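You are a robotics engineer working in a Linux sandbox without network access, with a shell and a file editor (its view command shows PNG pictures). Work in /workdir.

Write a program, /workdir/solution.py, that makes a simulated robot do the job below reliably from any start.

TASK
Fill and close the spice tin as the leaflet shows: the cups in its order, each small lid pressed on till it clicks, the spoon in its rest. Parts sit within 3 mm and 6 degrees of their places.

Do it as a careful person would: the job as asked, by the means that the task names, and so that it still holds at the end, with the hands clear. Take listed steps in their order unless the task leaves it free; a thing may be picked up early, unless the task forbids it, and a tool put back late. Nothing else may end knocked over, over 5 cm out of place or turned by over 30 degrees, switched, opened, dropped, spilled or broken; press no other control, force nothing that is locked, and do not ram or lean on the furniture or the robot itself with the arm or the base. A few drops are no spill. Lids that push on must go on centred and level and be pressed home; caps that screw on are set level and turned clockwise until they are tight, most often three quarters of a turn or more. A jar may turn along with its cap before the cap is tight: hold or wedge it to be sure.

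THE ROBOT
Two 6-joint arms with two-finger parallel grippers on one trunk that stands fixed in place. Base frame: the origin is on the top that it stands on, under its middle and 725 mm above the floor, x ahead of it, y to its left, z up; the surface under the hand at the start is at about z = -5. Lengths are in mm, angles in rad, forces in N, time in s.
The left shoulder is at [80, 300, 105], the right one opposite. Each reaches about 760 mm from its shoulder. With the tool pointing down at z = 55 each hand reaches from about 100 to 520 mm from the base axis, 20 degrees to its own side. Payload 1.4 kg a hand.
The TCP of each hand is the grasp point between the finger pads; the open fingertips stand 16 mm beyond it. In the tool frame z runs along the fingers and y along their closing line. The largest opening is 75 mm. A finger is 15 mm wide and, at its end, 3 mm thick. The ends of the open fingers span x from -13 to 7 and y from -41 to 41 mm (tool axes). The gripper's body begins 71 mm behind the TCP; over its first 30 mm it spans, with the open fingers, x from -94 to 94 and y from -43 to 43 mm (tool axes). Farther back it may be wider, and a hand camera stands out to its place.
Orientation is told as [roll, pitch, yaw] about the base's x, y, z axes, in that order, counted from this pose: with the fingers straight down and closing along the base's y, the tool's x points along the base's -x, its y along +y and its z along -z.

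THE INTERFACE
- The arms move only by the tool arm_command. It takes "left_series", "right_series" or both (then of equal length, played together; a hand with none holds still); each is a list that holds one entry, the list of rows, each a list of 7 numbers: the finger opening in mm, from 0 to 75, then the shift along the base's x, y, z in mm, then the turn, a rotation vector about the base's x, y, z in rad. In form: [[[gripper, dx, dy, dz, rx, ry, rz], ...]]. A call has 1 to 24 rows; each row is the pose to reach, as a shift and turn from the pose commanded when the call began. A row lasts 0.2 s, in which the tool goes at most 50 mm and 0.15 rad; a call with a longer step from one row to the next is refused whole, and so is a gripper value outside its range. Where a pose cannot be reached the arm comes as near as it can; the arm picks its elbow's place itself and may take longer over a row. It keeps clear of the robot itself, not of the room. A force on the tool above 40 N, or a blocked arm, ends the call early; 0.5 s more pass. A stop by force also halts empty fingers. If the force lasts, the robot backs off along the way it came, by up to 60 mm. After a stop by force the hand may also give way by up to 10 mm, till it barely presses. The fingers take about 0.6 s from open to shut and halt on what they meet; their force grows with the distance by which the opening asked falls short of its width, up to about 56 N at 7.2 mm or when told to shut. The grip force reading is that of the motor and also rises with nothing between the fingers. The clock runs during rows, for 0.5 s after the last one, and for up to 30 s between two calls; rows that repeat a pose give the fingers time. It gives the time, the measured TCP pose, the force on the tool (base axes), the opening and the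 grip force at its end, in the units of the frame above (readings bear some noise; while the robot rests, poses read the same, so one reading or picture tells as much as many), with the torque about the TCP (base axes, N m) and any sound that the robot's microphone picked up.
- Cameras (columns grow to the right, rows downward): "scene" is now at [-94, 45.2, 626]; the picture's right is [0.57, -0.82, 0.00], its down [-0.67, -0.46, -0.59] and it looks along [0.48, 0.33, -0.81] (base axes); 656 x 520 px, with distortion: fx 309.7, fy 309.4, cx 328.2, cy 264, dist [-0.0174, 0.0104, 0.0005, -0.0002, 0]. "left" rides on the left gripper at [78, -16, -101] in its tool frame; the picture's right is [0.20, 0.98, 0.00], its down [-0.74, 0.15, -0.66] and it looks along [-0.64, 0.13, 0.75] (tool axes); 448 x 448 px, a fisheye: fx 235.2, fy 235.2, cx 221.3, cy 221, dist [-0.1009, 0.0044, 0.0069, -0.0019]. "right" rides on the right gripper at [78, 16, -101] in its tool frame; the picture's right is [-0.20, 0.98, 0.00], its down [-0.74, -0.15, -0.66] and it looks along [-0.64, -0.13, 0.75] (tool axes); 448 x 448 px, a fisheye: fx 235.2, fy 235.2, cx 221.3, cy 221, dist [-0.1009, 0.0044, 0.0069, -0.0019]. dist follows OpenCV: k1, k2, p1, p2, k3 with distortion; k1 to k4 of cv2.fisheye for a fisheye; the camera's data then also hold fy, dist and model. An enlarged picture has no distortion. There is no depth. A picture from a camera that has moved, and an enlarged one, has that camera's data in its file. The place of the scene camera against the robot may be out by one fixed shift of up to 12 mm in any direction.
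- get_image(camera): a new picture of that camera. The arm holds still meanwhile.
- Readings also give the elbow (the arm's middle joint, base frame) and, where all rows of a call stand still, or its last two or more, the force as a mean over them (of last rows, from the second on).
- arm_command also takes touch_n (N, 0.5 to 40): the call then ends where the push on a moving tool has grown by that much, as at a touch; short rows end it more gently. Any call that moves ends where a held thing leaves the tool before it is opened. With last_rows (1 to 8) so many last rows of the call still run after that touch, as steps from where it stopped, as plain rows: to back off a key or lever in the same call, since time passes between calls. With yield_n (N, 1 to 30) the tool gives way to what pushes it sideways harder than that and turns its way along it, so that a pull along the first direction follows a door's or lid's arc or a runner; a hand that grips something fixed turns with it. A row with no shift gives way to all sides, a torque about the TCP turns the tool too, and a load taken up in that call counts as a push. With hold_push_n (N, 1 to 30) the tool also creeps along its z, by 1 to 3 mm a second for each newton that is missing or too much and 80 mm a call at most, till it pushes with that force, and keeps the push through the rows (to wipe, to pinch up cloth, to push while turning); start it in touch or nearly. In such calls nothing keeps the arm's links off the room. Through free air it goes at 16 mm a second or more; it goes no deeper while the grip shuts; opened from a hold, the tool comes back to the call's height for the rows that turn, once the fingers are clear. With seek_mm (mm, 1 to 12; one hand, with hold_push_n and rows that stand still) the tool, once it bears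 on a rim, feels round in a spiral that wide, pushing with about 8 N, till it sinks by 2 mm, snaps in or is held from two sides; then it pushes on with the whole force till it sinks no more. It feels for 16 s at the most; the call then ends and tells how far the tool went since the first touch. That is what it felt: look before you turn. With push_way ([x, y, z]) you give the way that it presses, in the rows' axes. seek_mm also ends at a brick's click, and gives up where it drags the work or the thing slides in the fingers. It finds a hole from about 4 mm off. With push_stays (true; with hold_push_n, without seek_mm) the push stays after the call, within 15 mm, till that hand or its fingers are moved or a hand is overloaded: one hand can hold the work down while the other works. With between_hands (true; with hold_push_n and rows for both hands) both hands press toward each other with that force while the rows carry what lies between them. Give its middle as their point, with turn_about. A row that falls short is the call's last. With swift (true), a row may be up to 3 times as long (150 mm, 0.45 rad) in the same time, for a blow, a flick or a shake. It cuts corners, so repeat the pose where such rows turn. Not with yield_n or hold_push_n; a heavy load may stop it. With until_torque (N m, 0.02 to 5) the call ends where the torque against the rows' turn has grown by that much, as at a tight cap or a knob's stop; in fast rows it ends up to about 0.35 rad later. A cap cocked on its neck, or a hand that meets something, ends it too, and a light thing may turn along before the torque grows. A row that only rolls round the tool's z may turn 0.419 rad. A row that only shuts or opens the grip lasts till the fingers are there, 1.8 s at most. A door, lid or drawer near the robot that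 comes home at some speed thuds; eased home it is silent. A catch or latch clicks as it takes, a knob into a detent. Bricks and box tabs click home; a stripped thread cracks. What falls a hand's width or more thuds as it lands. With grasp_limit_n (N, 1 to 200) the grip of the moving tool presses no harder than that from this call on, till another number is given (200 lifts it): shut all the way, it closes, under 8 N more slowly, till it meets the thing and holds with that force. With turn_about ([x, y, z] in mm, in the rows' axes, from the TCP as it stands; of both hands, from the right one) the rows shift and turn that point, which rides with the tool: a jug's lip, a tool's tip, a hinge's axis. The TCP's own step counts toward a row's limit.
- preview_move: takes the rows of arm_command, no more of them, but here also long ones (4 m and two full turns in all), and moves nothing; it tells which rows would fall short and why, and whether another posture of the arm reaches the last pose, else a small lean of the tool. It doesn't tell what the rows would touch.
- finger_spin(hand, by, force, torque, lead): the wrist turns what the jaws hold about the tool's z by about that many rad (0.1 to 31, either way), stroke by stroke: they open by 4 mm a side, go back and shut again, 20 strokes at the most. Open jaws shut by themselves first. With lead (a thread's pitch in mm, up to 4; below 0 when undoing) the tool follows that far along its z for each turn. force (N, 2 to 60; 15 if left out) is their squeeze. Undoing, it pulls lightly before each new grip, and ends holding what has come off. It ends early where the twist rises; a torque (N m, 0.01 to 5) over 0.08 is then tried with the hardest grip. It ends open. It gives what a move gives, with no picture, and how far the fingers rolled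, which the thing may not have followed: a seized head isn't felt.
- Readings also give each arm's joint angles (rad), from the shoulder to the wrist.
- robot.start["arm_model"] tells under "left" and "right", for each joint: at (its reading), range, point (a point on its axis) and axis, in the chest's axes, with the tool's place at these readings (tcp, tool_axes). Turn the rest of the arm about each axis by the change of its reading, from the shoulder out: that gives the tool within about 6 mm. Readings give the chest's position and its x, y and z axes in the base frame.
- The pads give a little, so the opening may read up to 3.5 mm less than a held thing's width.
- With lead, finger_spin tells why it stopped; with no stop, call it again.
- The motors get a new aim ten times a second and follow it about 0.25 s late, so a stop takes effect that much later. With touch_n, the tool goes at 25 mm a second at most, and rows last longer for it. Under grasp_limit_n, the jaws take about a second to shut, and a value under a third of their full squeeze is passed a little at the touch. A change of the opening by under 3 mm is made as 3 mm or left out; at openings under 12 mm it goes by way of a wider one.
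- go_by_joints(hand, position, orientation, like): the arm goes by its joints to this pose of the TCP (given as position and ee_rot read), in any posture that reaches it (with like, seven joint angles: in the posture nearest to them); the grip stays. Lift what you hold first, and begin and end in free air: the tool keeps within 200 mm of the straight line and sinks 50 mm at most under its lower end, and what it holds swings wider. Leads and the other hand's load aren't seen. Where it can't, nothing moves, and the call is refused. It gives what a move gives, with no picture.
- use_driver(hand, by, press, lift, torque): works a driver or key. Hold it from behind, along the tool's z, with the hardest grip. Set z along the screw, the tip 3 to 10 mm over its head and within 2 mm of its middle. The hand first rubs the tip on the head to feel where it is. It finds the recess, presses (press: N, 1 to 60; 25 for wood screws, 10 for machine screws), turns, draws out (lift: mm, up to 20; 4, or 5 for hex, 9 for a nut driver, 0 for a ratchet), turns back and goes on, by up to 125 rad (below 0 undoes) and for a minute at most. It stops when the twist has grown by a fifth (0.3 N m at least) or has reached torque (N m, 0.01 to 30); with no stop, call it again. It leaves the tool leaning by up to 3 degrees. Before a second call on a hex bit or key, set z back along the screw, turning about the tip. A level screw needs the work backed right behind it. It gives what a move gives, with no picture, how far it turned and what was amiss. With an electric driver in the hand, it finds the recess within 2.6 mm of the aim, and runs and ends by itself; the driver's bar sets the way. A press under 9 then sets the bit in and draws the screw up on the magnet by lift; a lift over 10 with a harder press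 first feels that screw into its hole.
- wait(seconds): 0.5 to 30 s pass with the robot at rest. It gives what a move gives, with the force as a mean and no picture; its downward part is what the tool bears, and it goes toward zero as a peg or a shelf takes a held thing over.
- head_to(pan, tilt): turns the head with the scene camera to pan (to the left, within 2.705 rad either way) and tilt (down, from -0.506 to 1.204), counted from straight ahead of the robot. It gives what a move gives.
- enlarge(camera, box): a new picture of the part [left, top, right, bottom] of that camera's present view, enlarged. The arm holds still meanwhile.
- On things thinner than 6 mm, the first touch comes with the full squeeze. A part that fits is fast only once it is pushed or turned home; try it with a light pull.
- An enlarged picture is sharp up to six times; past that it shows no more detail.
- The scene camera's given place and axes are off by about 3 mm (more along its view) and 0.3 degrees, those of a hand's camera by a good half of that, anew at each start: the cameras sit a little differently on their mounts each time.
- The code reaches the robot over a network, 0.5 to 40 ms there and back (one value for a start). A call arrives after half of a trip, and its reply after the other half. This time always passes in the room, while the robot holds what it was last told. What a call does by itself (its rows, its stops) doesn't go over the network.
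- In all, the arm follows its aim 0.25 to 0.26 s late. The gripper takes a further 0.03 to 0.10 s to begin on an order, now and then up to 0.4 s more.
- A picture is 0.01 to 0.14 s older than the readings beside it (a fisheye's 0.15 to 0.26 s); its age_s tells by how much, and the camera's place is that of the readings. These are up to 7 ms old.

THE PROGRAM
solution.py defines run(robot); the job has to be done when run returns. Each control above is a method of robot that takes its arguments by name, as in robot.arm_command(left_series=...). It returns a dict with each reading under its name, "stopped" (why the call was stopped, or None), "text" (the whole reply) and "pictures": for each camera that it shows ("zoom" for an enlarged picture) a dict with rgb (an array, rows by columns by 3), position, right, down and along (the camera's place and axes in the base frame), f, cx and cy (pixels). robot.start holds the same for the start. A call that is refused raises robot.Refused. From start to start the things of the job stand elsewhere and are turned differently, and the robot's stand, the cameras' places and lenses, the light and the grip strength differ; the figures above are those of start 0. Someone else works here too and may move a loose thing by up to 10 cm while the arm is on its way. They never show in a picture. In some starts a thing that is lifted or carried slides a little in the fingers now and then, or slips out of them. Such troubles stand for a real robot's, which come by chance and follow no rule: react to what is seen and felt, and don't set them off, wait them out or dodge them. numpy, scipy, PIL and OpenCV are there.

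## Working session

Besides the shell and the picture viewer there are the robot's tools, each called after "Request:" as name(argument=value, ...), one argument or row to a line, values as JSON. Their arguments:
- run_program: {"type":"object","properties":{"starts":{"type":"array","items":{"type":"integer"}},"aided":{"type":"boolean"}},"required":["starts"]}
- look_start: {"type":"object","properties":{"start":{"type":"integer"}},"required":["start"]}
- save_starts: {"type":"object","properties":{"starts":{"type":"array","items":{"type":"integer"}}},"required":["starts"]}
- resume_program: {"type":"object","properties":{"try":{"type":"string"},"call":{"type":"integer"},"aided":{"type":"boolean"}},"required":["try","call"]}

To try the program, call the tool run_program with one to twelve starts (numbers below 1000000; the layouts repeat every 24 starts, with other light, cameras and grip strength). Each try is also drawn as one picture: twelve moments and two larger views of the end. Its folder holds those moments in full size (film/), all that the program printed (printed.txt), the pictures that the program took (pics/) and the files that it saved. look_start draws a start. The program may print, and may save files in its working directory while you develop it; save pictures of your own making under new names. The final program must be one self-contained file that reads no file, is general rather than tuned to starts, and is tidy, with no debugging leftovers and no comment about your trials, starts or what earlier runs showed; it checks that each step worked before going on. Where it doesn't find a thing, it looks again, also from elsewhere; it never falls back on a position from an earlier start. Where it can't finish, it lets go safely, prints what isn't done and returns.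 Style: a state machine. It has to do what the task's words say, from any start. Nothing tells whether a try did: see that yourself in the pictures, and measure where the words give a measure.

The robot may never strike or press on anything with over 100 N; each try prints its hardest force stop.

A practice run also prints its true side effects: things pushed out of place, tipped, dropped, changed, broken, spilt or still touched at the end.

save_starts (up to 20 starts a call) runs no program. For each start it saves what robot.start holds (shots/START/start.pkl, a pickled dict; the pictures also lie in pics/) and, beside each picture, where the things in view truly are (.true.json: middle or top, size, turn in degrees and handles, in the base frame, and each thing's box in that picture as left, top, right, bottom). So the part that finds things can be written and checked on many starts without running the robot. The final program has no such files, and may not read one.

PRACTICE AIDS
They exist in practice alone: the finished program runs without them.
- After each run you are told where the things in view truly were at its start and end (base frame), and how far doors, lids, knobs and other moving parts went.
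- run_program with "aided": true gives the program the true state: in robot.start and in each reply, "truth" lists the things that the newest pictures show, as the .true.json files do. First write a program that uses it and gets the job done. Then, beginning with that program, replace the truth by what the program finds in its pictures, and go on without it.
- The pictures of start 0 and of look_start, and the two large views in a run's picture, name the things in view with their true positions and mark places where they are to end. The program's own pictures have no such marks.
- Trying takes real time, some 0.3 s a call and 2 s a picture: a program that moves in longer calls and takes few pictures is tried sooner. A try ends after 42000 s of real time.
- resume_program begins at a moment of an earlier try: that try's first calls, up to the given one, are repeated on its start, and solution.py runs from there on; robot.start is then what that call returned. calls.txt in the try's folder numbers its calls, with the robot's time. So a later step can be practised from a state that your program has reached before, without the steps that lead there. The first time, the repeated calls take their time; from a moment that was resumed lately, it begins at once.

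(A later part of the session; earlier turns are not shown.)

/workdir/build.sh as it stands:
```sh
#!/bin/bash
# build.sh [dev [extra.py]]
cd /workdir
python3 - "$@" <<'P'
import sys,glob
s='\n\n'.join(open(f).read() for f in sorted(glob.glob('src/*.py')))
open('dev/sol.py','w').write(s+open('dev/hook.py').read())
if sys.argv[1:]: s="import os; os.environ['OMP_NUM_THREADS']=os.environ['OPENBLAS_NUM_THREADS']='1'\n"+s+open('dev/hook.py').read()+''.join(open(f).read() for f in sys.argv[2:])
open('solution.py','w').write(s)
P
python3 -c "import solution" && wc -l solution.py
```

```bash
cd /workdir; cat src/e_task.py; cat dev/hook.py
```

```text
# ---------------------------------------------------------------- the job

# The leaflet's cups in its order: the spice, its Lab colour, and its bearing in the tin in degrees,
# counted to the left from the back. The first cup goes in the middle.
SPICES = (("salt", (75, -1, 5), None), ("mustard", (23, 1, 3), 90), ("chilli", (42, 38, 29), 30),
          ("turmeric", (58, 13, 53), -30), ("rock salt", (54, 16, 13), -90),
          ("cumin", (32, 7, 15), -150), ("fennel", (47, -14, 30), 150))

# The hand's stations in a survey: from the mat's middle to the back, to the left and up, then lean
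# and spin in degrees. At each, the head looks at the patches of the mat if a part is missing.
STATIONS = ((105, -115, 130, 10, 0), (-50, -230, 105, 20, -75), (-25, -325, 105, 5, 0),
            (-30, -185, 105, 25, 70), (-20, -10, 150, 0, 0), (-110, 130, 130, 0, 0),
            (-115, 225, 110, 5, 45), (-105, 320, 125, 15, -40))
PATCHES = ((-10, 0), (90, -270), (-90, -215), (-80, -385), (90, -430), (-110, 195), (-85, 390),
           (50, 280))
OUT_OF_VIEW = posture(75, 300, 130, 8, 0)
ON_THE_MAT = spread(3, 0.05, 0.04, 2)
ANYWHERE = spread(3, 2.5, 3, 3)
IN_THE_HAND = spread(1.5, 1.5, 2, 2)
SLIDING = spread(0.7, 1, 1, 0.7)
FLEXED = spread(0.7, 1, 0.3, 0.2)
NUDGED = spread(0.5, 0.1, 0.15, 0.5)
ON_ITS_SEAT = spread(1, 1, 1, 1.5)
MOST_TRIES, MOST_SETBACKS = 7, 30


class State(Enum):
    ORIENT = auto()
    SURVEY = auto()
    CHOOSE = auto()
    APPROACH = auto()
    GRASP = auto()
    CARRY = auto()
    ALIGN = auto()
    SET_DOWN = auto()
    PRESS = auto()
    CENTRE = auto()
    RELEASE = auto()
    CHECK = auto()
    RECOVER = auto()
    PUT_BACK = auto()
    SEEK = auto()
    WITHDRAW = auto()
    END = auto()


@dataclass
class Step:
    """One step of the leaflet: a part of this shape goes on a seat of an earlier step's part."""
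    name: str
    shape: Shape
    on: "Step"
    seat: np.ndarray
    colour: tuple = None
    part: Frame = None
    tries: int = 0
    done: bool = False


def leaflet(tin):
    first = Step("tin", TIN, None, np.eye(4), part=tin, done=True)
    cups = [Step(f"{name} cup", CUP, first, shift(z=TIN_FLOOR) if bearing is None
                 else turn(z=bearing * DEG) @ shift(CUP_CIRCLE, 0, TIN_FLOOR), colour)
            for name, colour, bearing in SPICES]
    lids = [Step(f"lid of the {cup.name}", SMALL_LID, cup, shift(z=CUP_HEIGHT - SMALL_PLUG))
            for cup in cups]
    big_lid = Step("big lid", BIG_LID, first, shift(z=TIN_HEIGHT - BIG_PLUG))
    rest = shift(REST_X, 0, BIG_LID_TOP) @ turn(z=-90 * DEG) @ shift(-SPOON_MIDDLE)
    return [*cups, *lids, big_lid, Step("spoon", SPOON, big_lid, rest)]


class Assembly:
    """The state machine. Each state is the method of its name and gives the next state."""

    def __init__(self, robot):
        self.scene = Scene()
        self.arm, self.eyes = Arm(robot, self.scene), Eyes(robot, self.scene)
        self.tin = self.scene.add_part("tin", TIN)
        self.steps = leaflet(self.tin)
        for number, step in enumerate(self.steps):
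            self.scene.add_part(f"part {number}", step.shape)
        self.step = self.steps[0]
        self.grip = self.stopover = self.taken_from = None
        self.spin, self.slide = np.eye(4), 0.0
        self.calibrated = False
        self.lacking = {}
        self.setbacks = 0

    def run(self):
        state = State.ORIENT
        while state is not State.END:
            state = self.advance(state)
        undone = [step.name for step in self.steps if not step.done]
        print("Not done: " + ", ".join(undone) if undone else "The tin is filled and closed.")

    def advance(self, state):
        try:
            return getattr(self, state.name.lower())()
        except (Setback, self.arm.robot.Refused, ArithmeticError, ValueError) as setback:
            print(f"{state.name}, {self.step.name}: {setback}")
            self.setbacks += 1
            if state in (State.ORIENT, State.WITHDRAW):
                return State.END
            return State.RECOVER if self.setbacks < MOST_SETBACKS else State.WITHDRAW

    # The step at hand.

    @property
    def part(self):
        return self.step.part

    @property
    def base(self):
        return self.step.on.part

    @property
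    def handling(self):
        return HANDLING[self.step.shape]

    def target(self):
        pose = self.scene.pose(self.base) @ self.step.seat
        return Site(self.scene, self.part, pose, self.skyline() - pose[2, 3])

    def aim(self, site):
        """The spin and the slide with which the part, as it is held, is best set down there."""
        costs = site.placing([inverse(self.part.local)])
        if costs.min() == np.inf:
            raise Setback("as it lies in the fingers, it can't be brought to its place")
        slide, _, spin = np.unravel_index(costs.argmin(), costs.shape)
        return site.spins[spin], self.handling.slides[slide]

    def seat_pose(self, height=0.0):
        return self.scene.pose(self.base) @ self.step.seat @ self.spin @ shift(z=height)

    def hand_for(self, pose):
        """The hand's pose that gives the held part this pose."""
        return pose @ inverse(self.part.local)

    def hand_over_part(self, height):
        return lifted(self.scene.pose(self.part) @ self.grip.reach, height)

    def error_from(self, pose):
        """How far the part is from the pose: sideways, upwards, in tilt and in spin."""
        off = inverse(pose) @ self.scene.pose(self.part)
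        spin = abs(heading(off)) if self.part.shape.period else 0.0
        return np.hypot(*off[:2, 3]), off[2, 3], slant(off), spin

    def pick_part(self):
        """The loose part for the step: the cup of its colour, or the part nearest to the tin."""
        parts = [part for part in self.scene.known_parts()
                 if part.shape is self.step.shape and part.parent is None]
        if self.step.shape is CUP and parts:
            gaps = [[np.sum((self.scene.colour(part) - step.colour) ** 2) for part in parts]
                    for step in self.steps if step.shape is CUP and not step.done]
            parts = [parts[j] for i, j in zip(*linear_sum_assignment(gaps)) if i == 0]
        tin = self.scene.pose(self.tin)
        return min(parts, default=None,
                   key=lambda part: (part.refusals, np.linalg.norm((part.local - tin)[:3, 3])))

    # Looking.

    def all_known(self):
        return self.scene.known_parts() == self.scene.parts

    def take_in(self, picture):
        """Gives the parts that the picture shows, and forgets loose ones that have gone."""
        seen, self.lacking = self.scene.observe(picture)
        for part, in_view in self.lacking.items():
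            part.known = bool(part.parent or (in_view < Scene.FULL_VIEW and part.sightings > 1))
        return seen

    def search(self, picture):
        """Until the arm's errors are known, the hand's camera needs a known part to go by."""
        seen = self.take_in(picture)
        if self.calibrated:
            self.scene.search(picture, ANYWHERE, on_the_mat=False)
        elif seen or picture.camera is self.scene.head_camera:
            self.scene.search(picture, ON_THE_MAT, on_the_mat=True)

    def look_at(self, pose):
        return self.take_in(self.eyes.from_hand(pose[:3, 3]))

    def look_from_head(self, pose):
        return self.take_in(self.eyes.from_head(pose[:3, 3], 135))

    def look_at_held(self):
        """Makes sure that the part is in the fingers much as it was taken."""
        if not self.holds():
            raise Setback("the fingers do not hold it")
        self.scene.loosen(self.part, SLIDING * self.handling.freedom)
        seen = self.look_at(self.scene.pose(self.part))
        lacking = self.part in self.lacking
        if self.step.shape is BIG_LID:
            seen |= self.look_from_head(self.scene.pose(self.part))
        if lacking and self.part not in seen:
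            raise Setback("it does not show in the fingers")
        aside, above, tilt, spin = self.error_from(self.arm.pose() @ inverse(self.grip.hold))
        if np.hypot(aside, above) > 7 or max(tilt, spin) > 8 * DEG:
            raise Setback("it has slid in the fingers")
        return seen

    def look_at_tin(self):
        """Makes sure of the held part, and that the tin or what is in it shows under it."""
        seen, root = self.look_at_held(), self.tin.root()
        shown = [part for part in seen if part.root() is root]
        lacking = [part for part in self.lacking if part.root() is root and part not in seen]
        if not shown or (root in lacking and len(lacking) > 1):
            root.known = False
        if not root.known:
            raise Setback("the tin is not where it was")

    def stations(self):
        yield OUT_OF_VIEW
        for *spot, lean, spin in STATIONS:
            yield lookout(self.scene, self.scene.on_mat(*spot), lean, self.scene.side * spin)

    def views_of_seat(self):
        """What shows from where the hand is, then from over the tin, then from the head."""
        yield self.look_at(self.seat_pose())
        spot = self.seat_pose()[:2, 3] + 40 * unit(self.seat_pose()[:2, 3] - SHOULDER[:2])
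        self.travel_empty(lookout(self.scene, (*spot, 130), 3, 0))
        yield self.look_at(self.seat_pose())
        self.travel_empty(OUT_OF_VIEW)
        yield self.look_from_head(self.seat_pose())

    # Moving.

    def holds(self):
        return (self.part is not None and self.part.parent is self.scene.hand
                and abs(self.scene.opening - (self.handling.width - 1)) < 3.5)

    def skyline(self):
        """The height at which a thing passes over all that stands on the mat."""
        return CLEAR_AIR + max([TIN_HEIGHT] + [
            self.scene.pose(part)[2, 3] + part.shape.height
            for part in self.scene.parts if part.known and part.parent is not self.scene.hand])

    def travel_empty(self, goal):
        self.arm.travel(goal, self.skyline() - TIP + 4)

    def travel_with_part(self, pose, spare=0.0):
        goal = self.hand_for(pose)
        self.arm.travel(goal, self.skyline() + spare + (goal - pose)[2, 3])

    def let_go(self):
        self.arm.set_fingers(np.clip(self.scene.opening + 4, self.handling.openings[-1], WIDE_OPEN))
        hand = self.arm.pose()
        self.arm.follow(([self.arm.raised(hand, hand[2, 3] + 18)], Arm.SLOW),
                        ([self.arm.raised(hand, hand[2, 3] + LOW_LIFT)], Arm.GENTLE))

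    def touched(self):
        """Allows for what may have given way while the hand was down in the tin."""
        self.scene.loosen(self.scene.hand, FLEXED)
        self.scene.loosen(self.tin, NUDGED * [1, 1, 0.1, 0.1, 0.1, 1])
        for part in self.scene.known_parts():
            if part.parent is self.tin:
                self.scene.loosen(part, NUDGED)

    # The states.

    def orient(self):
        """Finds the mat and, by it, the arm for the job and the way round that the tin stands."""
        mat, start = self.eyes.find_mat(), self.arm.robot.start
        if mat is None:
            raise Setback("the mat with the parts is nowhere to be seen")
        self.scene.set_mat(mat)
        self.arm.take(start)
        self.scene.seat_camera(start["pictures"][self.scene.hand_camera.name])
        for step in self.steps:
            step.seat = mirrored(step.seat, self.scene.side)
        return State.SURVEY

    def survey(self):
        """Looks round until all parts are known. The first, full round tells the arm's errors."""
        for station in self.stations():
            self.travel_empty(self.arm.raised(station, self.skyline() - TIP))
            for patch in PATCHES:
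                if station is OUT_OF_VIEW or not self.all_known():
                    self.search(self.eyes.from_head(self.scene.on_mat(*patch, 20), 175))
            self.search(self.eyes.from_hand())
            if self.calibrated and self.all_known():
                break
        for part in self.scene.parts:
            part.sought += not part.known
        self.calibrated = True
        return State.CHOOSE

    def choose(self):
        """Takes the next step of the leaflet and picks the part for it."""
        self.step = next((step for step in self.steps if not step.done), self.step)
        self.step.tries += 1
        self.arm.clicked = False
        if self.step.done or self.step.tries > MOST_TRIES:
            return State.WITHDRAW
        self.step.part = self.pick_part()
        ready = self.part and self.base.located()
        if any(not part.known and part.sought < (2 if ready else 4) for part in self.scene.parts):
            return State.SURVEY
        return State.APPROACH if ready else State.WITHDRAW

    def approach(self):
        """Brings the open hand over the part and makes sure that it is still there."""
        expected = self.scene.pose(self.part)
        self.grip, self.stopover = plan_route(Site(self.scene, self.part, expected), self.target())
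        if self.grip is None:
            self.part.refusals += 1
            raise Setback("no grip reaches both it and its seat")
        self.arm.asked_opening = self.grip.opening
        self.travel_empty(self.hand_over_part(HOVER))
        if self.part not in self.look_at(expected):
            self.part.known = False
            return State.SEEK
        aside, _, tilt, spin = self.error_from(expected)
        if aside > 6 or max(tilt, spin) > 5 * DEG or self.pick_part() is not self.part:
            return State.CHOOSE
        return State.GRASP

    def grasp(self):
        """Sets the fingers beside the part by sight, closes them and lifts it a little."""
        self.arm.follow(([self.hand_over_part(HOVER), self.hand_over_part(4)], Arm.GENTLE))
        for _ in range(4):
            if self.part not in self.look_at(self.scene.pose(self.part)):
                raise Setback("it is no longer between the fingers")
            aside, above, _, _ = self.error_from(self.arm.pose() @ inverse(self.grip.reach))
            if above < -2 and self.arm.push > Arm.FIRM_TOUCH:
                self.arm.bump()
            if (aside < 0.7 and -1.5 < above < 0.7) or self.arm.push > Arm.FIRM_TOUCH:
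                break
            self.arm.go(self.hand_over_part(0.5))
        self.taken_from = self.scene.pose(self.part)
        self.arm.set_fingers(0, self.handling.squeeze)
        self.scene.put(self.part, self.arm.pose() @ inverse(self.grip.hold),
                       IN_THE_HAND * self.handling.freedom, self.scene.hand)
        if not self.holds():
            raise Setback("the fingers have not closed on it")
        self.arm.go(lifted(self.arm.pose(), 12), Arm.SLOW)
        self.look_at_held()
        return State.PUT_BACK if self.stopover else State.CARRY

    def carry(self):
        """Brings the part over its seat and then lower, keeping it away from the tin's wall."""
        for height in (self.skyline() - self.seat_pose()[2, 3], self.handling.stages[0] + 6):
            self.spin, self.slide = self.aim(self.target())
            goal = self.seat_pose(height)
            goal[:2, 3] += 0.09 * (self.scene.pose(self.tin) - goal)[:2, 3]
            self.travel_with_part(goal)
            self.look_at_tin()
        return State.ALIGN

    def align(self):
        """Lowers the part by stages, and at each one corrects its pose by sight."""
        for height in np.maximum(self.handling.stages, self.slide + 3):
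            for _ in range(6):
                self.arm.go(self.hand_for(self.seat_pose(height)), 12)
                self.look_at_held()
                aside, above, tilt, spin = self.error_from(self.seat_pose(height))
                if above > 2 and self.arm.push > Arm.FIRM_TOUCH:
                    self.arm.bump()
                if aside < 0.6 + height / 80 and abs(above) < 2.5 and max(tilt, spin) < 1.2 * DEG:
                    break
        return State.PRESS if self.step.shape is SMALL_LID else State.SET_DOWN

    def set_down(self):
        """Lowers the part till it stands or, where the fingers have no room, nearly so far."""
        for _ in range(4):
            height = self.slide or -self.handling.overtravel
            self.arm.go(self.hand_for(self.seat_pose(height)), Arm.SLOW)
            self.touched()
            self.look_at_held()
            aside, above, _, _ = self.error_from(self.seat_pose(self.slide))
            if self.arm.push > Arm.FIRM_TOUCH or (above < 2 and (aside < 0.8 or not self.slide)):
                break
        if aside > 3 or above > 6:
            raise Setback("it does not come down on its seat")
        return State.RELEASE

    def press(self):
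        """Pushes the lid straight down, a little harder each time, until it clicks."""
        self.arm.go(self.hand_for(self.seat_pose(2)), Arm.SLOW)
        self.look_at_held()
        self.arm.press_till_click(self.hand_for(self.seat_pose()))
        self.touched()
        if self.arm.clicked:
            return State.CENTRE
        self.step.tries += 1
        return State.ALIGN if self.step.tries <= MOST_TRIES else State.WITHDRAW

    def centre(self):
        """Shifts the closed cup by its lid if it has been nudged off the middle of its place."""
        place = self.step.on.seat
        for _ in range(4):
            self.look_at_held()
            if self.error_from(self.tin.local @ place)[0] < 1:
                break
            self.base.local[:2, 3] = place[:2, 3]
            self.arm.go(self.hand_for(self.seat_pose(1)), Arm.SLOW)
            self.touched()
        return State.RELEASE

    def release(self):
        sunk = shift(z=-self.error_from(self.seat_pose())[1]) @ self.scene.pose(self.part)
        self.scene.put(self.part, sunk, ON_ITS_SEAT, self.base)
        self.let_go()
        self.touched()
        return State.CHECK

    def check(self):
        """A part that no view shows on its seat counts as loose again, and is set anew."""
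        released = found = self.scene.pose(self.part)
        pressed = self.arm.clicked or self.step.shape is not SMALL_LID
        for seen in self.views_of_seat():
            if self.part in seen:
                found = self.scene.pose(self.part)
                aside, above, tilt, spin = self.error_from(self.seat_pose())
                if pressed and max(aside, abs(above)) < 2.5 and max(tilt, spin) < 4.5 * DEG:
                    if self.step.shape is BIG_LID:
                        self.scene.make_root(self.part, NUDGED)
                    self.step.done = True
                    return State.CHOOSE
            self.scene.put(self.part, released, ON_ITS_SEAT, self.base)
        print(f"CHECK, {self.step.name}: it is not on its seat")
        self.scene.put(self.part, found, ANYWHERE)
        self.part.known = found is not released
        return State.CHOOSE

    def recover(self):
        """Frees the hand. A part that it touched, or lost away from its seat, is sought anew."""
        if self.part is None:
            return State.SURVEY
        at_seat = self.part.parent is not None and self.error_from(self.seat_pose())[0] < 12
        if self.holds() and not (at_seat and self.arm.clicked):
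            return State.PUT_BACK
        if at_seat:
            return State.RELEASE
        self.part.parent, self.part.known = None, False
        self.let_go()
        self.touched()
        return State.SEEK

    def put_back(self):
        """Sets the part down on its stopover or, failing that, where it was taken."""
        stopover, self.stopover = self.stopover, None
        pose = stopover.pose @ self.aim(stopover)[0] if stopover else self.taken_from
        if self.error_from(pose)[0] > 10 or stopover:
            self.travel_with_part(shift(z=10) @ pose, spare=25)
        self.arm.go(self.hand_for(pose), Arm.SLOW)
        self.scene.put(self.part, pose, ANYWHERE)
        self.let_go()
        return State.SEEK

    def seek(self):
        """Looks round the place under the hand for what is missing."""
        below = self.arm.pose()[:3, 3] * (1, 1, 0)
        self.search(self.eyes.from_hand(below))
        self.search(self.eyes.from_head(below, 175))
        return State.CHOOSE if self.all_known() else State.SURVEY

    def withdraw(self):
        if self.holds():
            self.arm.lower_to_touch()
            self.let_go()
        self.travel_empty(OUT_OF_VIEW)
        return State.END


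def run(robot):
    Assembly(robot).run()


# ---------------------------------------------------------------- DEV HOOK
import sys, pickle, time, os, traceback
np.set_printoptions(precision=1, suppress=True, linewidth=200)
cv2.setNumThreads(1)
KIND = {TIN: 'T', CUP: 'c', SMALL_LID: 'l', BIG_LID: 'B', SPOON: 'S'}
def wrapped(angle, period=2 * np.pi): return (angle + period / 2) % period - period / 2
def nm(p): return KIND[p.shape] + (str((p.slot.start - 39) // 6 % 7) if p.shape in (CUP, SMALL_LID) else '')
def six(a, b=np.eye(4)): return difference(a, b) * [1, 1, 1, 57.3, 57.3, 57.3]
def snap(S):
    return dict(e=S.arm_errors.copy(), c=S.covariance.copy(), j=S.joints, o=S.opening, side=S.side, mat=S.mat, seat=S.given_seat, name=S.hand_camera.name,
                f=[(S.frames.index(f.parent) if f.parent else None, f.local.copy(), f.known, f.unsure, dict(f.colours), f.sightings, f.last_heading) for f in S.frames])
class Spy:
    def __init__(s, robot):
        s.r = robot; s.start = robot.start; s.Refused = robot.Refused; s.n = 0; s.truth = {}; s.t = 0; s.texts = open('texts.txt', 'w'); os.makedirs('obs', exist_ok=True)
    def __getattr__(s, name):
        def call(**k):
            r = getattr(s.r, name)(**k); s.n += 1; s.last = r
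            s.texts.write(f"#{s.n} {name} {k}\n{r['text']}\n{r.get('truth') if r['pictures'] else ''}\n"); s.texts.flush()
            if name == 'arm_command':
                s.t = r['time_s']; h = s.A.scene.hand_camera.name; rows = k[h + '_series'][0]
                extra = [l for l in r['text'].split('\n') if l and not l.startswith(('right', 'chest', 'head', 'left', 'time', 'stops so'))]
                print(f"  #{s.n} t{s.t:.0f} {len(rows)}r g{rows[-1][0]:.0f}", np.array(rows[-1][1:]) * [1, 1, 1, 57.3, 57.3, 57.3], 'p', r[h + '_position'], 'F', r[h + '_ft_force'], 'o', r[h + '_opening'], [e[:90] for e in extra] or '')
            if name == 'enlarge':
                d = dict(r['pictures']['zoom']); d['rgb'] = cv2.imencode('.png', d['rgb'], [cv2.IMWRITE_PNG_COMPRESSION, 1])[1]
                pickle.dump((d, k['camera'], snap(s.A.scene), r.get('truth')), open(f'obs/{s.n}.pkl', 'wb'))
            return r
        return call
def describe(A, hold):
    site = A.target(); c = site.placing([hold]); cost = c.min(); i, _, j = np.unravel_index(c.argmin(), c.shape); spin, slide = site.spins[j], A.handling.slides[i]; h = (shift(z=slide) @ site.pose @ spin @ hold)[None]
    gap = site.clearance(carry_many(h, np.vstack([finger_points(A.handling.width, s, np.arange(-16, 34, 1.5), 5) for s in (-1, 1)])))[0]
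    return [f'cost {cost:.1f} yaw {heading(h[0]) / DEG:.0f} slide {slide} gap {gap:.1f} own {own_clearance(A.scene, h)[0]:.0f} margin {joint_margin(A.scene.read_joints(shift(z=site.rise - slide) @ h))[0]:.2f}']
def run(robot):
    out = sys.stdout; sys.stdout = open('out.txt', 'w', buffering=1); t0 = time.process_time()
    spy = Spy(robot); A = Assembly(spy); spy.A = A; S = A.scene; notes = []
    observe, search, advance = S.observe, S.search, A.advance
    def obs(picture, *a, **k):
        seen, exp = observe(picture, *a, **k); e = ''
        if A.step and A.grip and A.step.part is not None and A.part.known:
            if A.part.parent is not None: e = f"seat{six(S.pose(A.part), A.seat_pose())}"
            if A.part.parent in (None, S.hand): e += f" hand{six(inverse(A.arm.pose()) @ S.pose(A.part) @ A.grip.hold)}"
        print(f"  #{spy.n} {picture.camera.name[0].upper()}", ' '.join(f'{nm(p)}:{v * 100:.0f}' for p, v in seen.items()), 'MISS ' * any(p not in seen for p in exp) + ' '.join(nm(p) for p in exp if p not in seen), e)
        pickle.dump((snap(S), [S.frames.index(p) for p in seen]), open(f'obs/{spy.n}b.pkl', 'wb'))
        return seen, exp
    def srch(picture, *a, **k):
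        before = S.known_parts(); t = time.process_time(); search(picture, *a, **k)
        if S.known_parts() != before: print(f"  #{spy.n} search {time.process_time() - t:.1f}s", *[f'{nm(p)}{six(S.pose(p))[[0, 1, 2, 5]]}' for p in S.known_parts() if p not in before])
        pickle.dump((snap(S), [S.frames.index(p) for p in S.known_parts()]), open(f'obs/{spy.n}b.pkl', 'wb'))
    def adv(state):
        print(state.name, A.step.name if A.step and state is not State.CHOOSE else '', f'cpu{time.process_time() - t0:.0f}')
        nxt = advance(state)
        if (nxt in (State.RECOVER, State.SURVEY) and state is not State.ORIENT) or (state, nxt) in ((State.PRESS, State.ALIGN), (State.APPROACH, State.SEEK), (State.APPROACH, State.CHOOSE)) or (state is State.CHECK and not A.step.done): notes.append(f'{state.name}>{nxt.name[:3]}@{spy.n}')
        if state is State.APPROACH and A.grip: print('  plan lean', round(slant(A.grip.hold) / DEG), 'tip', carry(turn(z=-heading(A.grip.hold)) @ A.grip.hold, TIP * UP), 'open', A.grip.opening, 'yaw', round(heading(A.arm.pose()) / DEG), 'skew', round((heading(A.grip.reach) - heading(A.grip.hold)) / DEG))
        if state is State.ORIENT: print('  mat', six(S.mat), S.side)
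        if state is State.APPROACH and A.stopover: print('  stopover', six(A.stopover.pose))
        if state is State.CARRY and A.part.parent is S.hand: print('  aim', *describe(A, inverse(A.part.local)))
        if state in (State.SURVEY, State.WITHDRAW): print('  colours', *[S.colour(p).round() for p in S.parts if p.colours], 'arm', S.arm_errors * np.r_[[57] * 6, 1, 1, 1, [57] * 6], 'seat', six(S.hand_camera.local, CAMERA_SEAT))
        return OPTIONS(A, state, nxt) or nxt
    S.observe, S.search, A.advance = obs, srch, adv
    try: A.run()
    except Exception: traceback.print_exc(file=sys.stdout); notes.append('CRASH')
    finally: sys.stdout.flush(); sys.stdout = out
    print('undone', [s.name for s in A.steps if not s.done][:1], notes, f'cpu {time.process_time() - t0:.0f}')
def OPTIONS(A, state, nxt): pass
```

```bash
cd /workdir; ./build.sh dev
```

```text
1917 solution.py
```

Request:
run_program(
  starts=[19,43,34,63,101,102],
  aided=true,
)

```text
start 19: the program ran to its end; ended at 792 s after 634 calls; force stops 0; side effects: none; picture: runs/032_start19/film.png
truly, at the start (base frame, mm): round spice tin middle [435.0, -285.0, 33.0], turned -53.0 degrees; salt cup middle [169.0, -82.0, 18.0], turned -53.0 degrees; turmeric cup middle [219.0, -150.0, 18.0], turned -53.0 degrees; chilli cup middle [119.0, -15.0, 18.0], turned -53.0 degrees; mustard cup middle [269.0, -217.0, 18.0], turned -53.0 degrees; fennel cup middle [238.0, -31.0, 18.0], turned -53.0 degrees; cumin cup middle [338.0, -166.0, 18.0], turned -53.0 degrees; rock salt cup middle [288.0, -98.0, 18.0], turned -53.0 degrees; big tin lid middle [699.0, -462.0, 18.0], turned -53.0 degrees; spice spoon middle [201.0, 47.0, 7.0], turned 37.0 degrees; small cup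 lid middle [446.0, -463.0, 12.0], turned -53.0 degrees; small cup lid middle [502.0, -421.0, 12.0], turned -53.0 degrees; small cup lid middle [496.0, -530.0, 12.0], turned -53.0 degrees; small cup lid middle [552.0, -489.0, 12.0], turned -53.0 degrees; small cup lid middle [546.0, -598.0, 12.0], turned -53.0 degrees; small cup lid middle [602.0, -556.0, 12.0], turned -53.0 degrees
truly, at the end (base frame, mm): round spice tin middle [435.0, -285.0, 33.0], turned -53.0 degrees; fennel cup middle [376.0, -291.0, 22.0], turned -103.0 degrees; big tin lid middle [436.0, -285.0, 76.0], turned -53.0 degrees; spice spoon middle [395.0, -318.0, 75.0], turned -53.0 degrees; spice tin leaflet middle [664.0, -90.0, 125.0], turned -54.0 degrees
undone [] ['CARRY>REC@70', 'GRASP>REC@506'] cpu 134

start 43: the program ran to its end; ended at 764 s after 637 calls; force stops 0; side effects: none; picture: runs/032_start43/film.png
truly, at the start (base frame, mm): round spice tin middle [435.0, -285.0, 35.0], turned -53.0 degrees; salt cup middle [169.0, -82.0, 20.0], turned -53.0 degrees; turmeric cup middle [219.0, -150.0, 20.0], turned -53.0 degrees; chilli cup middle [119.0, -15.0, 20.0], turned -53.0 degrees; mustard cup middle [269.0, -217.0, 20.0], turned -53.0 degrees; fennel cup middle [238.0, -31.0, 20.0], turned -53.0 degrees; cumin cup middle [338.0, -166.0, 20.0], turned -53.0 degrees; rock salt cup middle [288.0, -98.0, 20.0], turned -53.0 degrees; big tin lid middle [699.0, -462.0, 20.0], turned -53.0 degrees; spice spoon middle [201.0, 47.0, 9.0], turned 37.0 degrees; small cup lid middle [446.0, -463.0, 14.0], turned -53.0 degrees; small cup lid middle [502.0, -421.0, 14.0], turned -53.0 degrees; small cup lid middle [496.0, -530.0, 14.0], turned -53.0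 degrees; small cup lid middle [552.0, -489.0, 14.0], turned -53.0 degrees; small cup lid middle [546.0, -598.0, 14.0], turned -53.0 degrees; small cup lid middle [602.0, -556.0, 14.0], turned -53.0 degrees
truly, at the end (base frame, mm): round spice tin middle [435.0, -285.0, 35.0], turned -53.0 degrees; fennel cup middle [376.0, -291.0, 24.0], turned -103.0 degrees; rock salt cup middle [469.0, -333.0, 24.0], turned -158.0 degrees; big tin lid middle [435.0, -285.0, 78.0], turned -54.0 degrees; spice spoon middle [394.0, -318.0, 77.0], turned -53.0 degrees; spice tin leaflet middle [664.0, -90.0, 127.0], turned -54.0 degrees
undone [] ['APPROACH>CHO@54'] cpu 135

start 34: the program ran to its end; ended at 990 s after 786 calls; force stops 0; side effects: sp rock salt on the floor; picture: runs/032_start34/film.png
truly, at the start (base frame, mm): round spice tin middle [-216.0, 551.0, 40.0], turned 94.0 degrees; salt cup middle [-98.0, 238.0, 25.0], turned 94.0 degrees; turmeric cup middle [-105.0, 322.0, 25.0], turned 94.0 degrees; chilli cup middle [-92.0, 155.0, 25.0], turned 94.0 degrees; mustard cup middle [-111.0, 406.0, 25.0], turned 94.0 degrees; fennel cup middle [-184.0, 232.0, 25.0], turned 94.0 degrees; cumin cup middle [-197.0, 399.0, 25.0], turned 94.0 degrees; rock salt cup middle [-191.0, 315.0, 25.0], turned 94.0 degrees; big tin lid middle [-346.0, 842.0, 24.0], turned 94.0 degrees; spice spoon middle [-195.0, 147.0, 13.0], turned -176.0 degrees; small cup lid middle [-131.0, 708.0, 18.0], turned 94.0 degrees; small cup lid middle [-201.0, 703.0, 18.0], turned 94.0 degrees; small cup lid middle [-138.0, 792.0, 18.0], turned 94.0 degrees; small cup lid middle [-207.0, 786.0, 18.0], turned 94.0 degrees; small cup lid middle [-144.0, 876.0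, 18.0], turned 94.0 degrees; small cup lid middle [-214.0, 870.0, 18.0], turned 94.0 degrees
truly, at the end (base frame, mm): round spice tin middle [-216.0, 551.0, 40.0], turned 94.0 degrees; salt cup middle [-217.0, 552.0, 29.0], turned -20.0 degrees; turmeric cup middle [-271.0, 578.0, 29.0], turned 138.0 degrees; chilli cup middle [-266.0, 517.0, 29.0], turned 60.0 degrees; mustard cup middle [-212.0, 492.0, 29.0], turned 113.0 degrees; fennel cup middle [-184.0, 232.0, 25.0], turned 94.0 degrees; cumin cup middle [-197.0, 399.0, 25.0], turned 94.0 degrees; rock salt cup middle [194.0, 634.0, -704.0], turned 50.0 degrees; big tin lid middle [-346.0, 842.0, 24.0], turned 94.0 degrees; spice spoon middle [-195.0, 147.0, 13.0], turned -176.0 degrees; small cup lid middle [-131.0, 708.0, 18.0], turned 94.0 degrees; small cup lid middle [-201.0, 703.0, 18.0], turned 94.0 degrees; small cup lid middle [-138.0, 792.0, 18.0], turned 94.0 degrees; small cup lid middle [-207.0, 786.0, 18.0], turned 94.0 degrees; small cup lid middle [-144.0, 876.0, 18.0], turned 94.0 degrees; small cup lid middle [-214.0, 870.0, 18.0], turned 94.0 degrees
undone ['rock salt cup'] ['CARRY>REC@164', 'SEEK>SUR@168', 'APPROACH>REC@218', 'SEEK>SUR@222', 'CHOOSE>SUR@313', 'GRASP>REC@411', 'APPROACH>SEE@419', 'SEEK>SUR@421', 'SURVEY>REC@494', 'SEEK>SUR@498', 'CHOOSE>SUR@590', 'GRASP>REC@688', 'SEEK>SUR@692'] cpu 435

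start 63: the program ran to its end; ended at 655 s after 514 calls; force stops 0; side effects: none; picture: runs/032_start63/film.png
truly, at the start (base frame, mm): round spice tin middle [267.0, 358.0, 31.0], turned -90.0 degrees; salt cup middle [172.0, 679.0, 16.0], turned -90.0 degrees; turmeric cup middle [172.0, 595.0, 16.0], turned -90.0 degrees; chilli cup middle [171.0, 763.0, 16.0], turned -90.0 degrees; mustard cup middle [173.0, 511.0, 16.0], turned -90.0 degrees; fennel cup middle [258.0, 679.0, 16.0], turned -90.0 degrees; cumin cup middle [259.0, 511.0, 16.0], turned -90.0 degrees; rock salt cup middle [258.0, 595.0, 16.0], turned -90.0 degrees; big tin lid middle [376.0, 59.0, 16.0], turned -90.0 degrees; spice spoon middle [274.0, 763.0, 5.0], turned 0.0 degrees; small cup lid middle [171.0, 208.0, 10.0], turned -90.0 degrees; small cup lid middle [241.0, 208.0, 10.0], turned -90.0 degrees; small cup lid middle [172.0, 124.0, 10.0], turned -90.0 degrees; small cup lid middle [242.0, 124.0, 10.0], turned -90.0 degrees; small cup lid middle [172.0, 40.0, 10.0], turned -90.0 degrees; small cup lid middle [242.0, 40.0, 10.0], turned -90.0 degrees
truly, at the end (base frame, mm): round spice tin middle [267.0, 358.0, 31.0], turned -90.0 degrees; mustard cup middle [267.0, 419.0, 20.0], turned -14.0 degrees; fennel cup middle [216.0, 388.0, 20.0], turned 177.0 degrees; cumin cup middle [216.0, 329.0, 20.0], turned -113.0 degrees; rock salt cup middle [267.0, 298.0, 20.0], turned -84.0 degrees; big tin lid middle [268.0, 359.0, 74.0], turned -90.0 degrees; spice spoon middle [216.0, 360.0, 73.0], turned -90.0 degrees; small cup lid middle [267.0, 358.0, 43.0], turned -9.0 degrees; small cup lid middle [319.0, 387.0, 43.0], turned -19.0 degrees;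 small cup lid middle [267.0, 298.0, 43.0], turned -36.0 degrees; orange t-shirt middle [327.0, -237.0, 22.0], its own corners (two of the hem, then the upper outer ends) [[248.0, -242.0, -8.0], [320.0, -233.0, -9.0], [377.0, -335.0, -9.0], [272.0, -161.0, -9.0]], the middle of its top edge [411.0, -259.0, -5.0], 21% lying open; green work board middle [302.0, 358.0, -5.0], turned -90.0 degrees; napkin middle [87.0, 945.0, -9.0], its own corners [[-47.0, 1081.0, -9.0], [-49.0, 821.0, -9.0], [214.0, 815.0, -9.0], [215.0, 1075.0, -8.0]], 100% lying open
undone [] [] cpu 119

start 101: the program ran to its end; ended at 675 s after 550 calls; force stops 0; side effects: none; picture: runs/032_start101/film.png
truly, at the start (base frame, mm): round spice tin middle [280.0, 341.0, 35.0], turned -93.0 degrees; salt cup middle [202.0, 666.0, 20.0], turned -93.0 degrees; turmeric cup middle [198.0, 582.0, 20.0], turned -93.0 degrees; chilli cup middle [206.0, 750.0, 20.0], turned -93.0 degrees; mustard cup middle [194.0, 498.0, 20.0], turned -93.0 degrees; fennel cup middle [288.0, 662.0, 20.0], turned -93.0 degrees; cumin cup middle [280.0, 494.0, 20.0], turned -93.0 degrees; rock salt cup middle [284.0, 578.0, 20.0], turned -93.0 degrees; big tin lid middle [373.0, 36.0, 19.0], turned -93.0 degrees; spice spoon middle [309.0, 745.0, 8.0], turned -3.0 degrees; small cup lid middle [176.0, 196.0, 13.0], turned -93.0 degrees; small cup lid middle [246.0, 192.0, 13.0], turned -93.0 degrees; small cup lid middle [172.0, 112.0, 13.0], turned -93.0 degrees; small cup lid middle [242.0, 108.0, 13.0], turned -93.0 degrees; small cup lid middle [168.0, 28.0, 13.0], turned -93.0 degrees; small cup lid middle [238.0, 25.0, 13.0], turned -93.0 degrees
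truly, at the end (base frame, mm): round spice tin middle [280.0, 341.0, 35.0], turned -93.0 degrees; turmeric cup middle [330.0, 308.0, 24.0], turned 162.0 degrees; mustard cup middle [283.0, 401.0, 24.0], turned -18.0 degrees; fennel cup middle [230.0, 373.0, 24.0], turned 177.0 degrees; cumin cup middle [227.0, 314.0, 24.0], turned -128.0 degrees; rock salt cup middle [276.0, 281.0, 24.0], turned -119.0 degrees; big tin lid middle [279.0, 341.0, 77.0], turned -93.0 degrees; spice spoon middle [226.0, 343.0, 76.0], turned -93.0 degrees; small cup lid middle [280.0, 342.0, 46.0], turned -13.0 degrees; small cup lid middle [334.0, 369.0, 46.0], turned -18.0 degrees; orange t-shirt middle [326.0, -255.0, 25.0], its own corners (two of the hem, then the upper outer ends) [[247.0, -257.0, -5.0], [319.0, -251.0, -5.0], [372.0, -355.0, -5.0], [274.0, -176.0, -5.0]], the middle of its top edge [409.0, -280.0, -1.0], 21% lying open; green work board middle [315.0, 339.0, -2.0], turned -93.0 degrees; napkin middle [136.0, 937.0, -6.0], its own corners [[7.0, 1078.0, -6.0], [-6.0, 818.0, -6.0], [257.0, 801.0, -6.0], [270.0, 1061.0, -5.0]], 100% lying open
undone [] [] cpu 123

start 102: the program ran to its end; ended at 681 s after 523 calls; force stops 0; side effects: none; picture: runs/032_start102/film.png
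truly, at the start (base frame, mm): round spice tin middle [281.0, 346.0, 40.0], turned -96.0 degrees; salt cup middle [221.0, 675.0, 25.0], turned -96.0 degrees; turmeric cup middle [212.0, 591.0, 25.0], turned -96.0 degrees; chilli cup middle [230.0, 759.0, 25.0], turned -96.0 degrees; mustard cup middle [204.0, 508.0, 25.0], turned -96.0 degrees; fennel cup middle [307.0, 666.0, 25.0], turned -96.0 degrees; cumin cup middle [289.0, 499.0, 25.0], turned -96.0 degrees; rock salt cup middle [298.0, 583.0, 25.0], turned -96.0 degrees; big tin lid middle [356.0, 37.0, 24.0], turned -96.0 degrees; spice spoon middle [332.0, 748.0, 13.0], turned -6.0 degrees; small cup lid middle [169.0, 207.0, 18.0], turned -96.0 degrees; small cup lid middle [238.0, 200.0, 18.0], turned -96.0 degrees; small cup lid middle [160.0, 123.0, 18.0], turned -96.0 degrees; small cup lid middle [230.0, 116.0, 18.0], turned -96.0 degrees; small cup lid middle [151.0, 40.0, 18.0], turned -96.0 degrees; small cup lid middle [221.0, 33.0, 18.0], turned -96.0 degrees
truly, at the end (base frame, mm): round spice tin middle [281.0, 346.0, 40.0], turned -96.0 degrees; mustard cup middle [286.0, 405.0, 29.0], turned -36.0 degrees; fennel cup middle [232.0, 380.0, 29.0], turned 173.0 degrees; cumin cup middle [227.0, 322.0, 29.0], turned -122.0 degrees; rock salt cup middle [275.0, 286.0, 29.0], turned -101.0 degrees; big tin lid middle [281.0, 346.0, 82.0], turned -95.0 degrees; spice spoon middle [228.0, 351.0, 81.0], turned -95.0 degrees; small cup lid middle [280.0, 347.0, 51.0], turned -12.0 degrees; small cup lid middle [336.0, 372.0, 51.0], turned -37.0 degrees; orange t-shirt middle [292.0, -238.0, 30.0], its own corners (two of the hem, then the upper outer ends) [[213.0, -235.0, 0.0], [285.0,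 -233.0, 0.0], [332.0, -340.0, 0.0], [244.0, -156.0, 0.0]], the middle of its top edge [373.0, -268.0, 4.0], 21% lying open; green work board middle [315.0, 343.0, 3.0], turned -96.0 degrees; napkin middle [167.0, 962.0, -1.0], its own corners [[46.0, 1110.0, -1.0], [19.0, 851.0, -1.0], [280.0, 821.0, -1.0], [307.0, 1079.0, 0.0]], 100% lying open
undone [] ['CARRY>REC@72', 'CARRY>REC@187'] cpu 131
```

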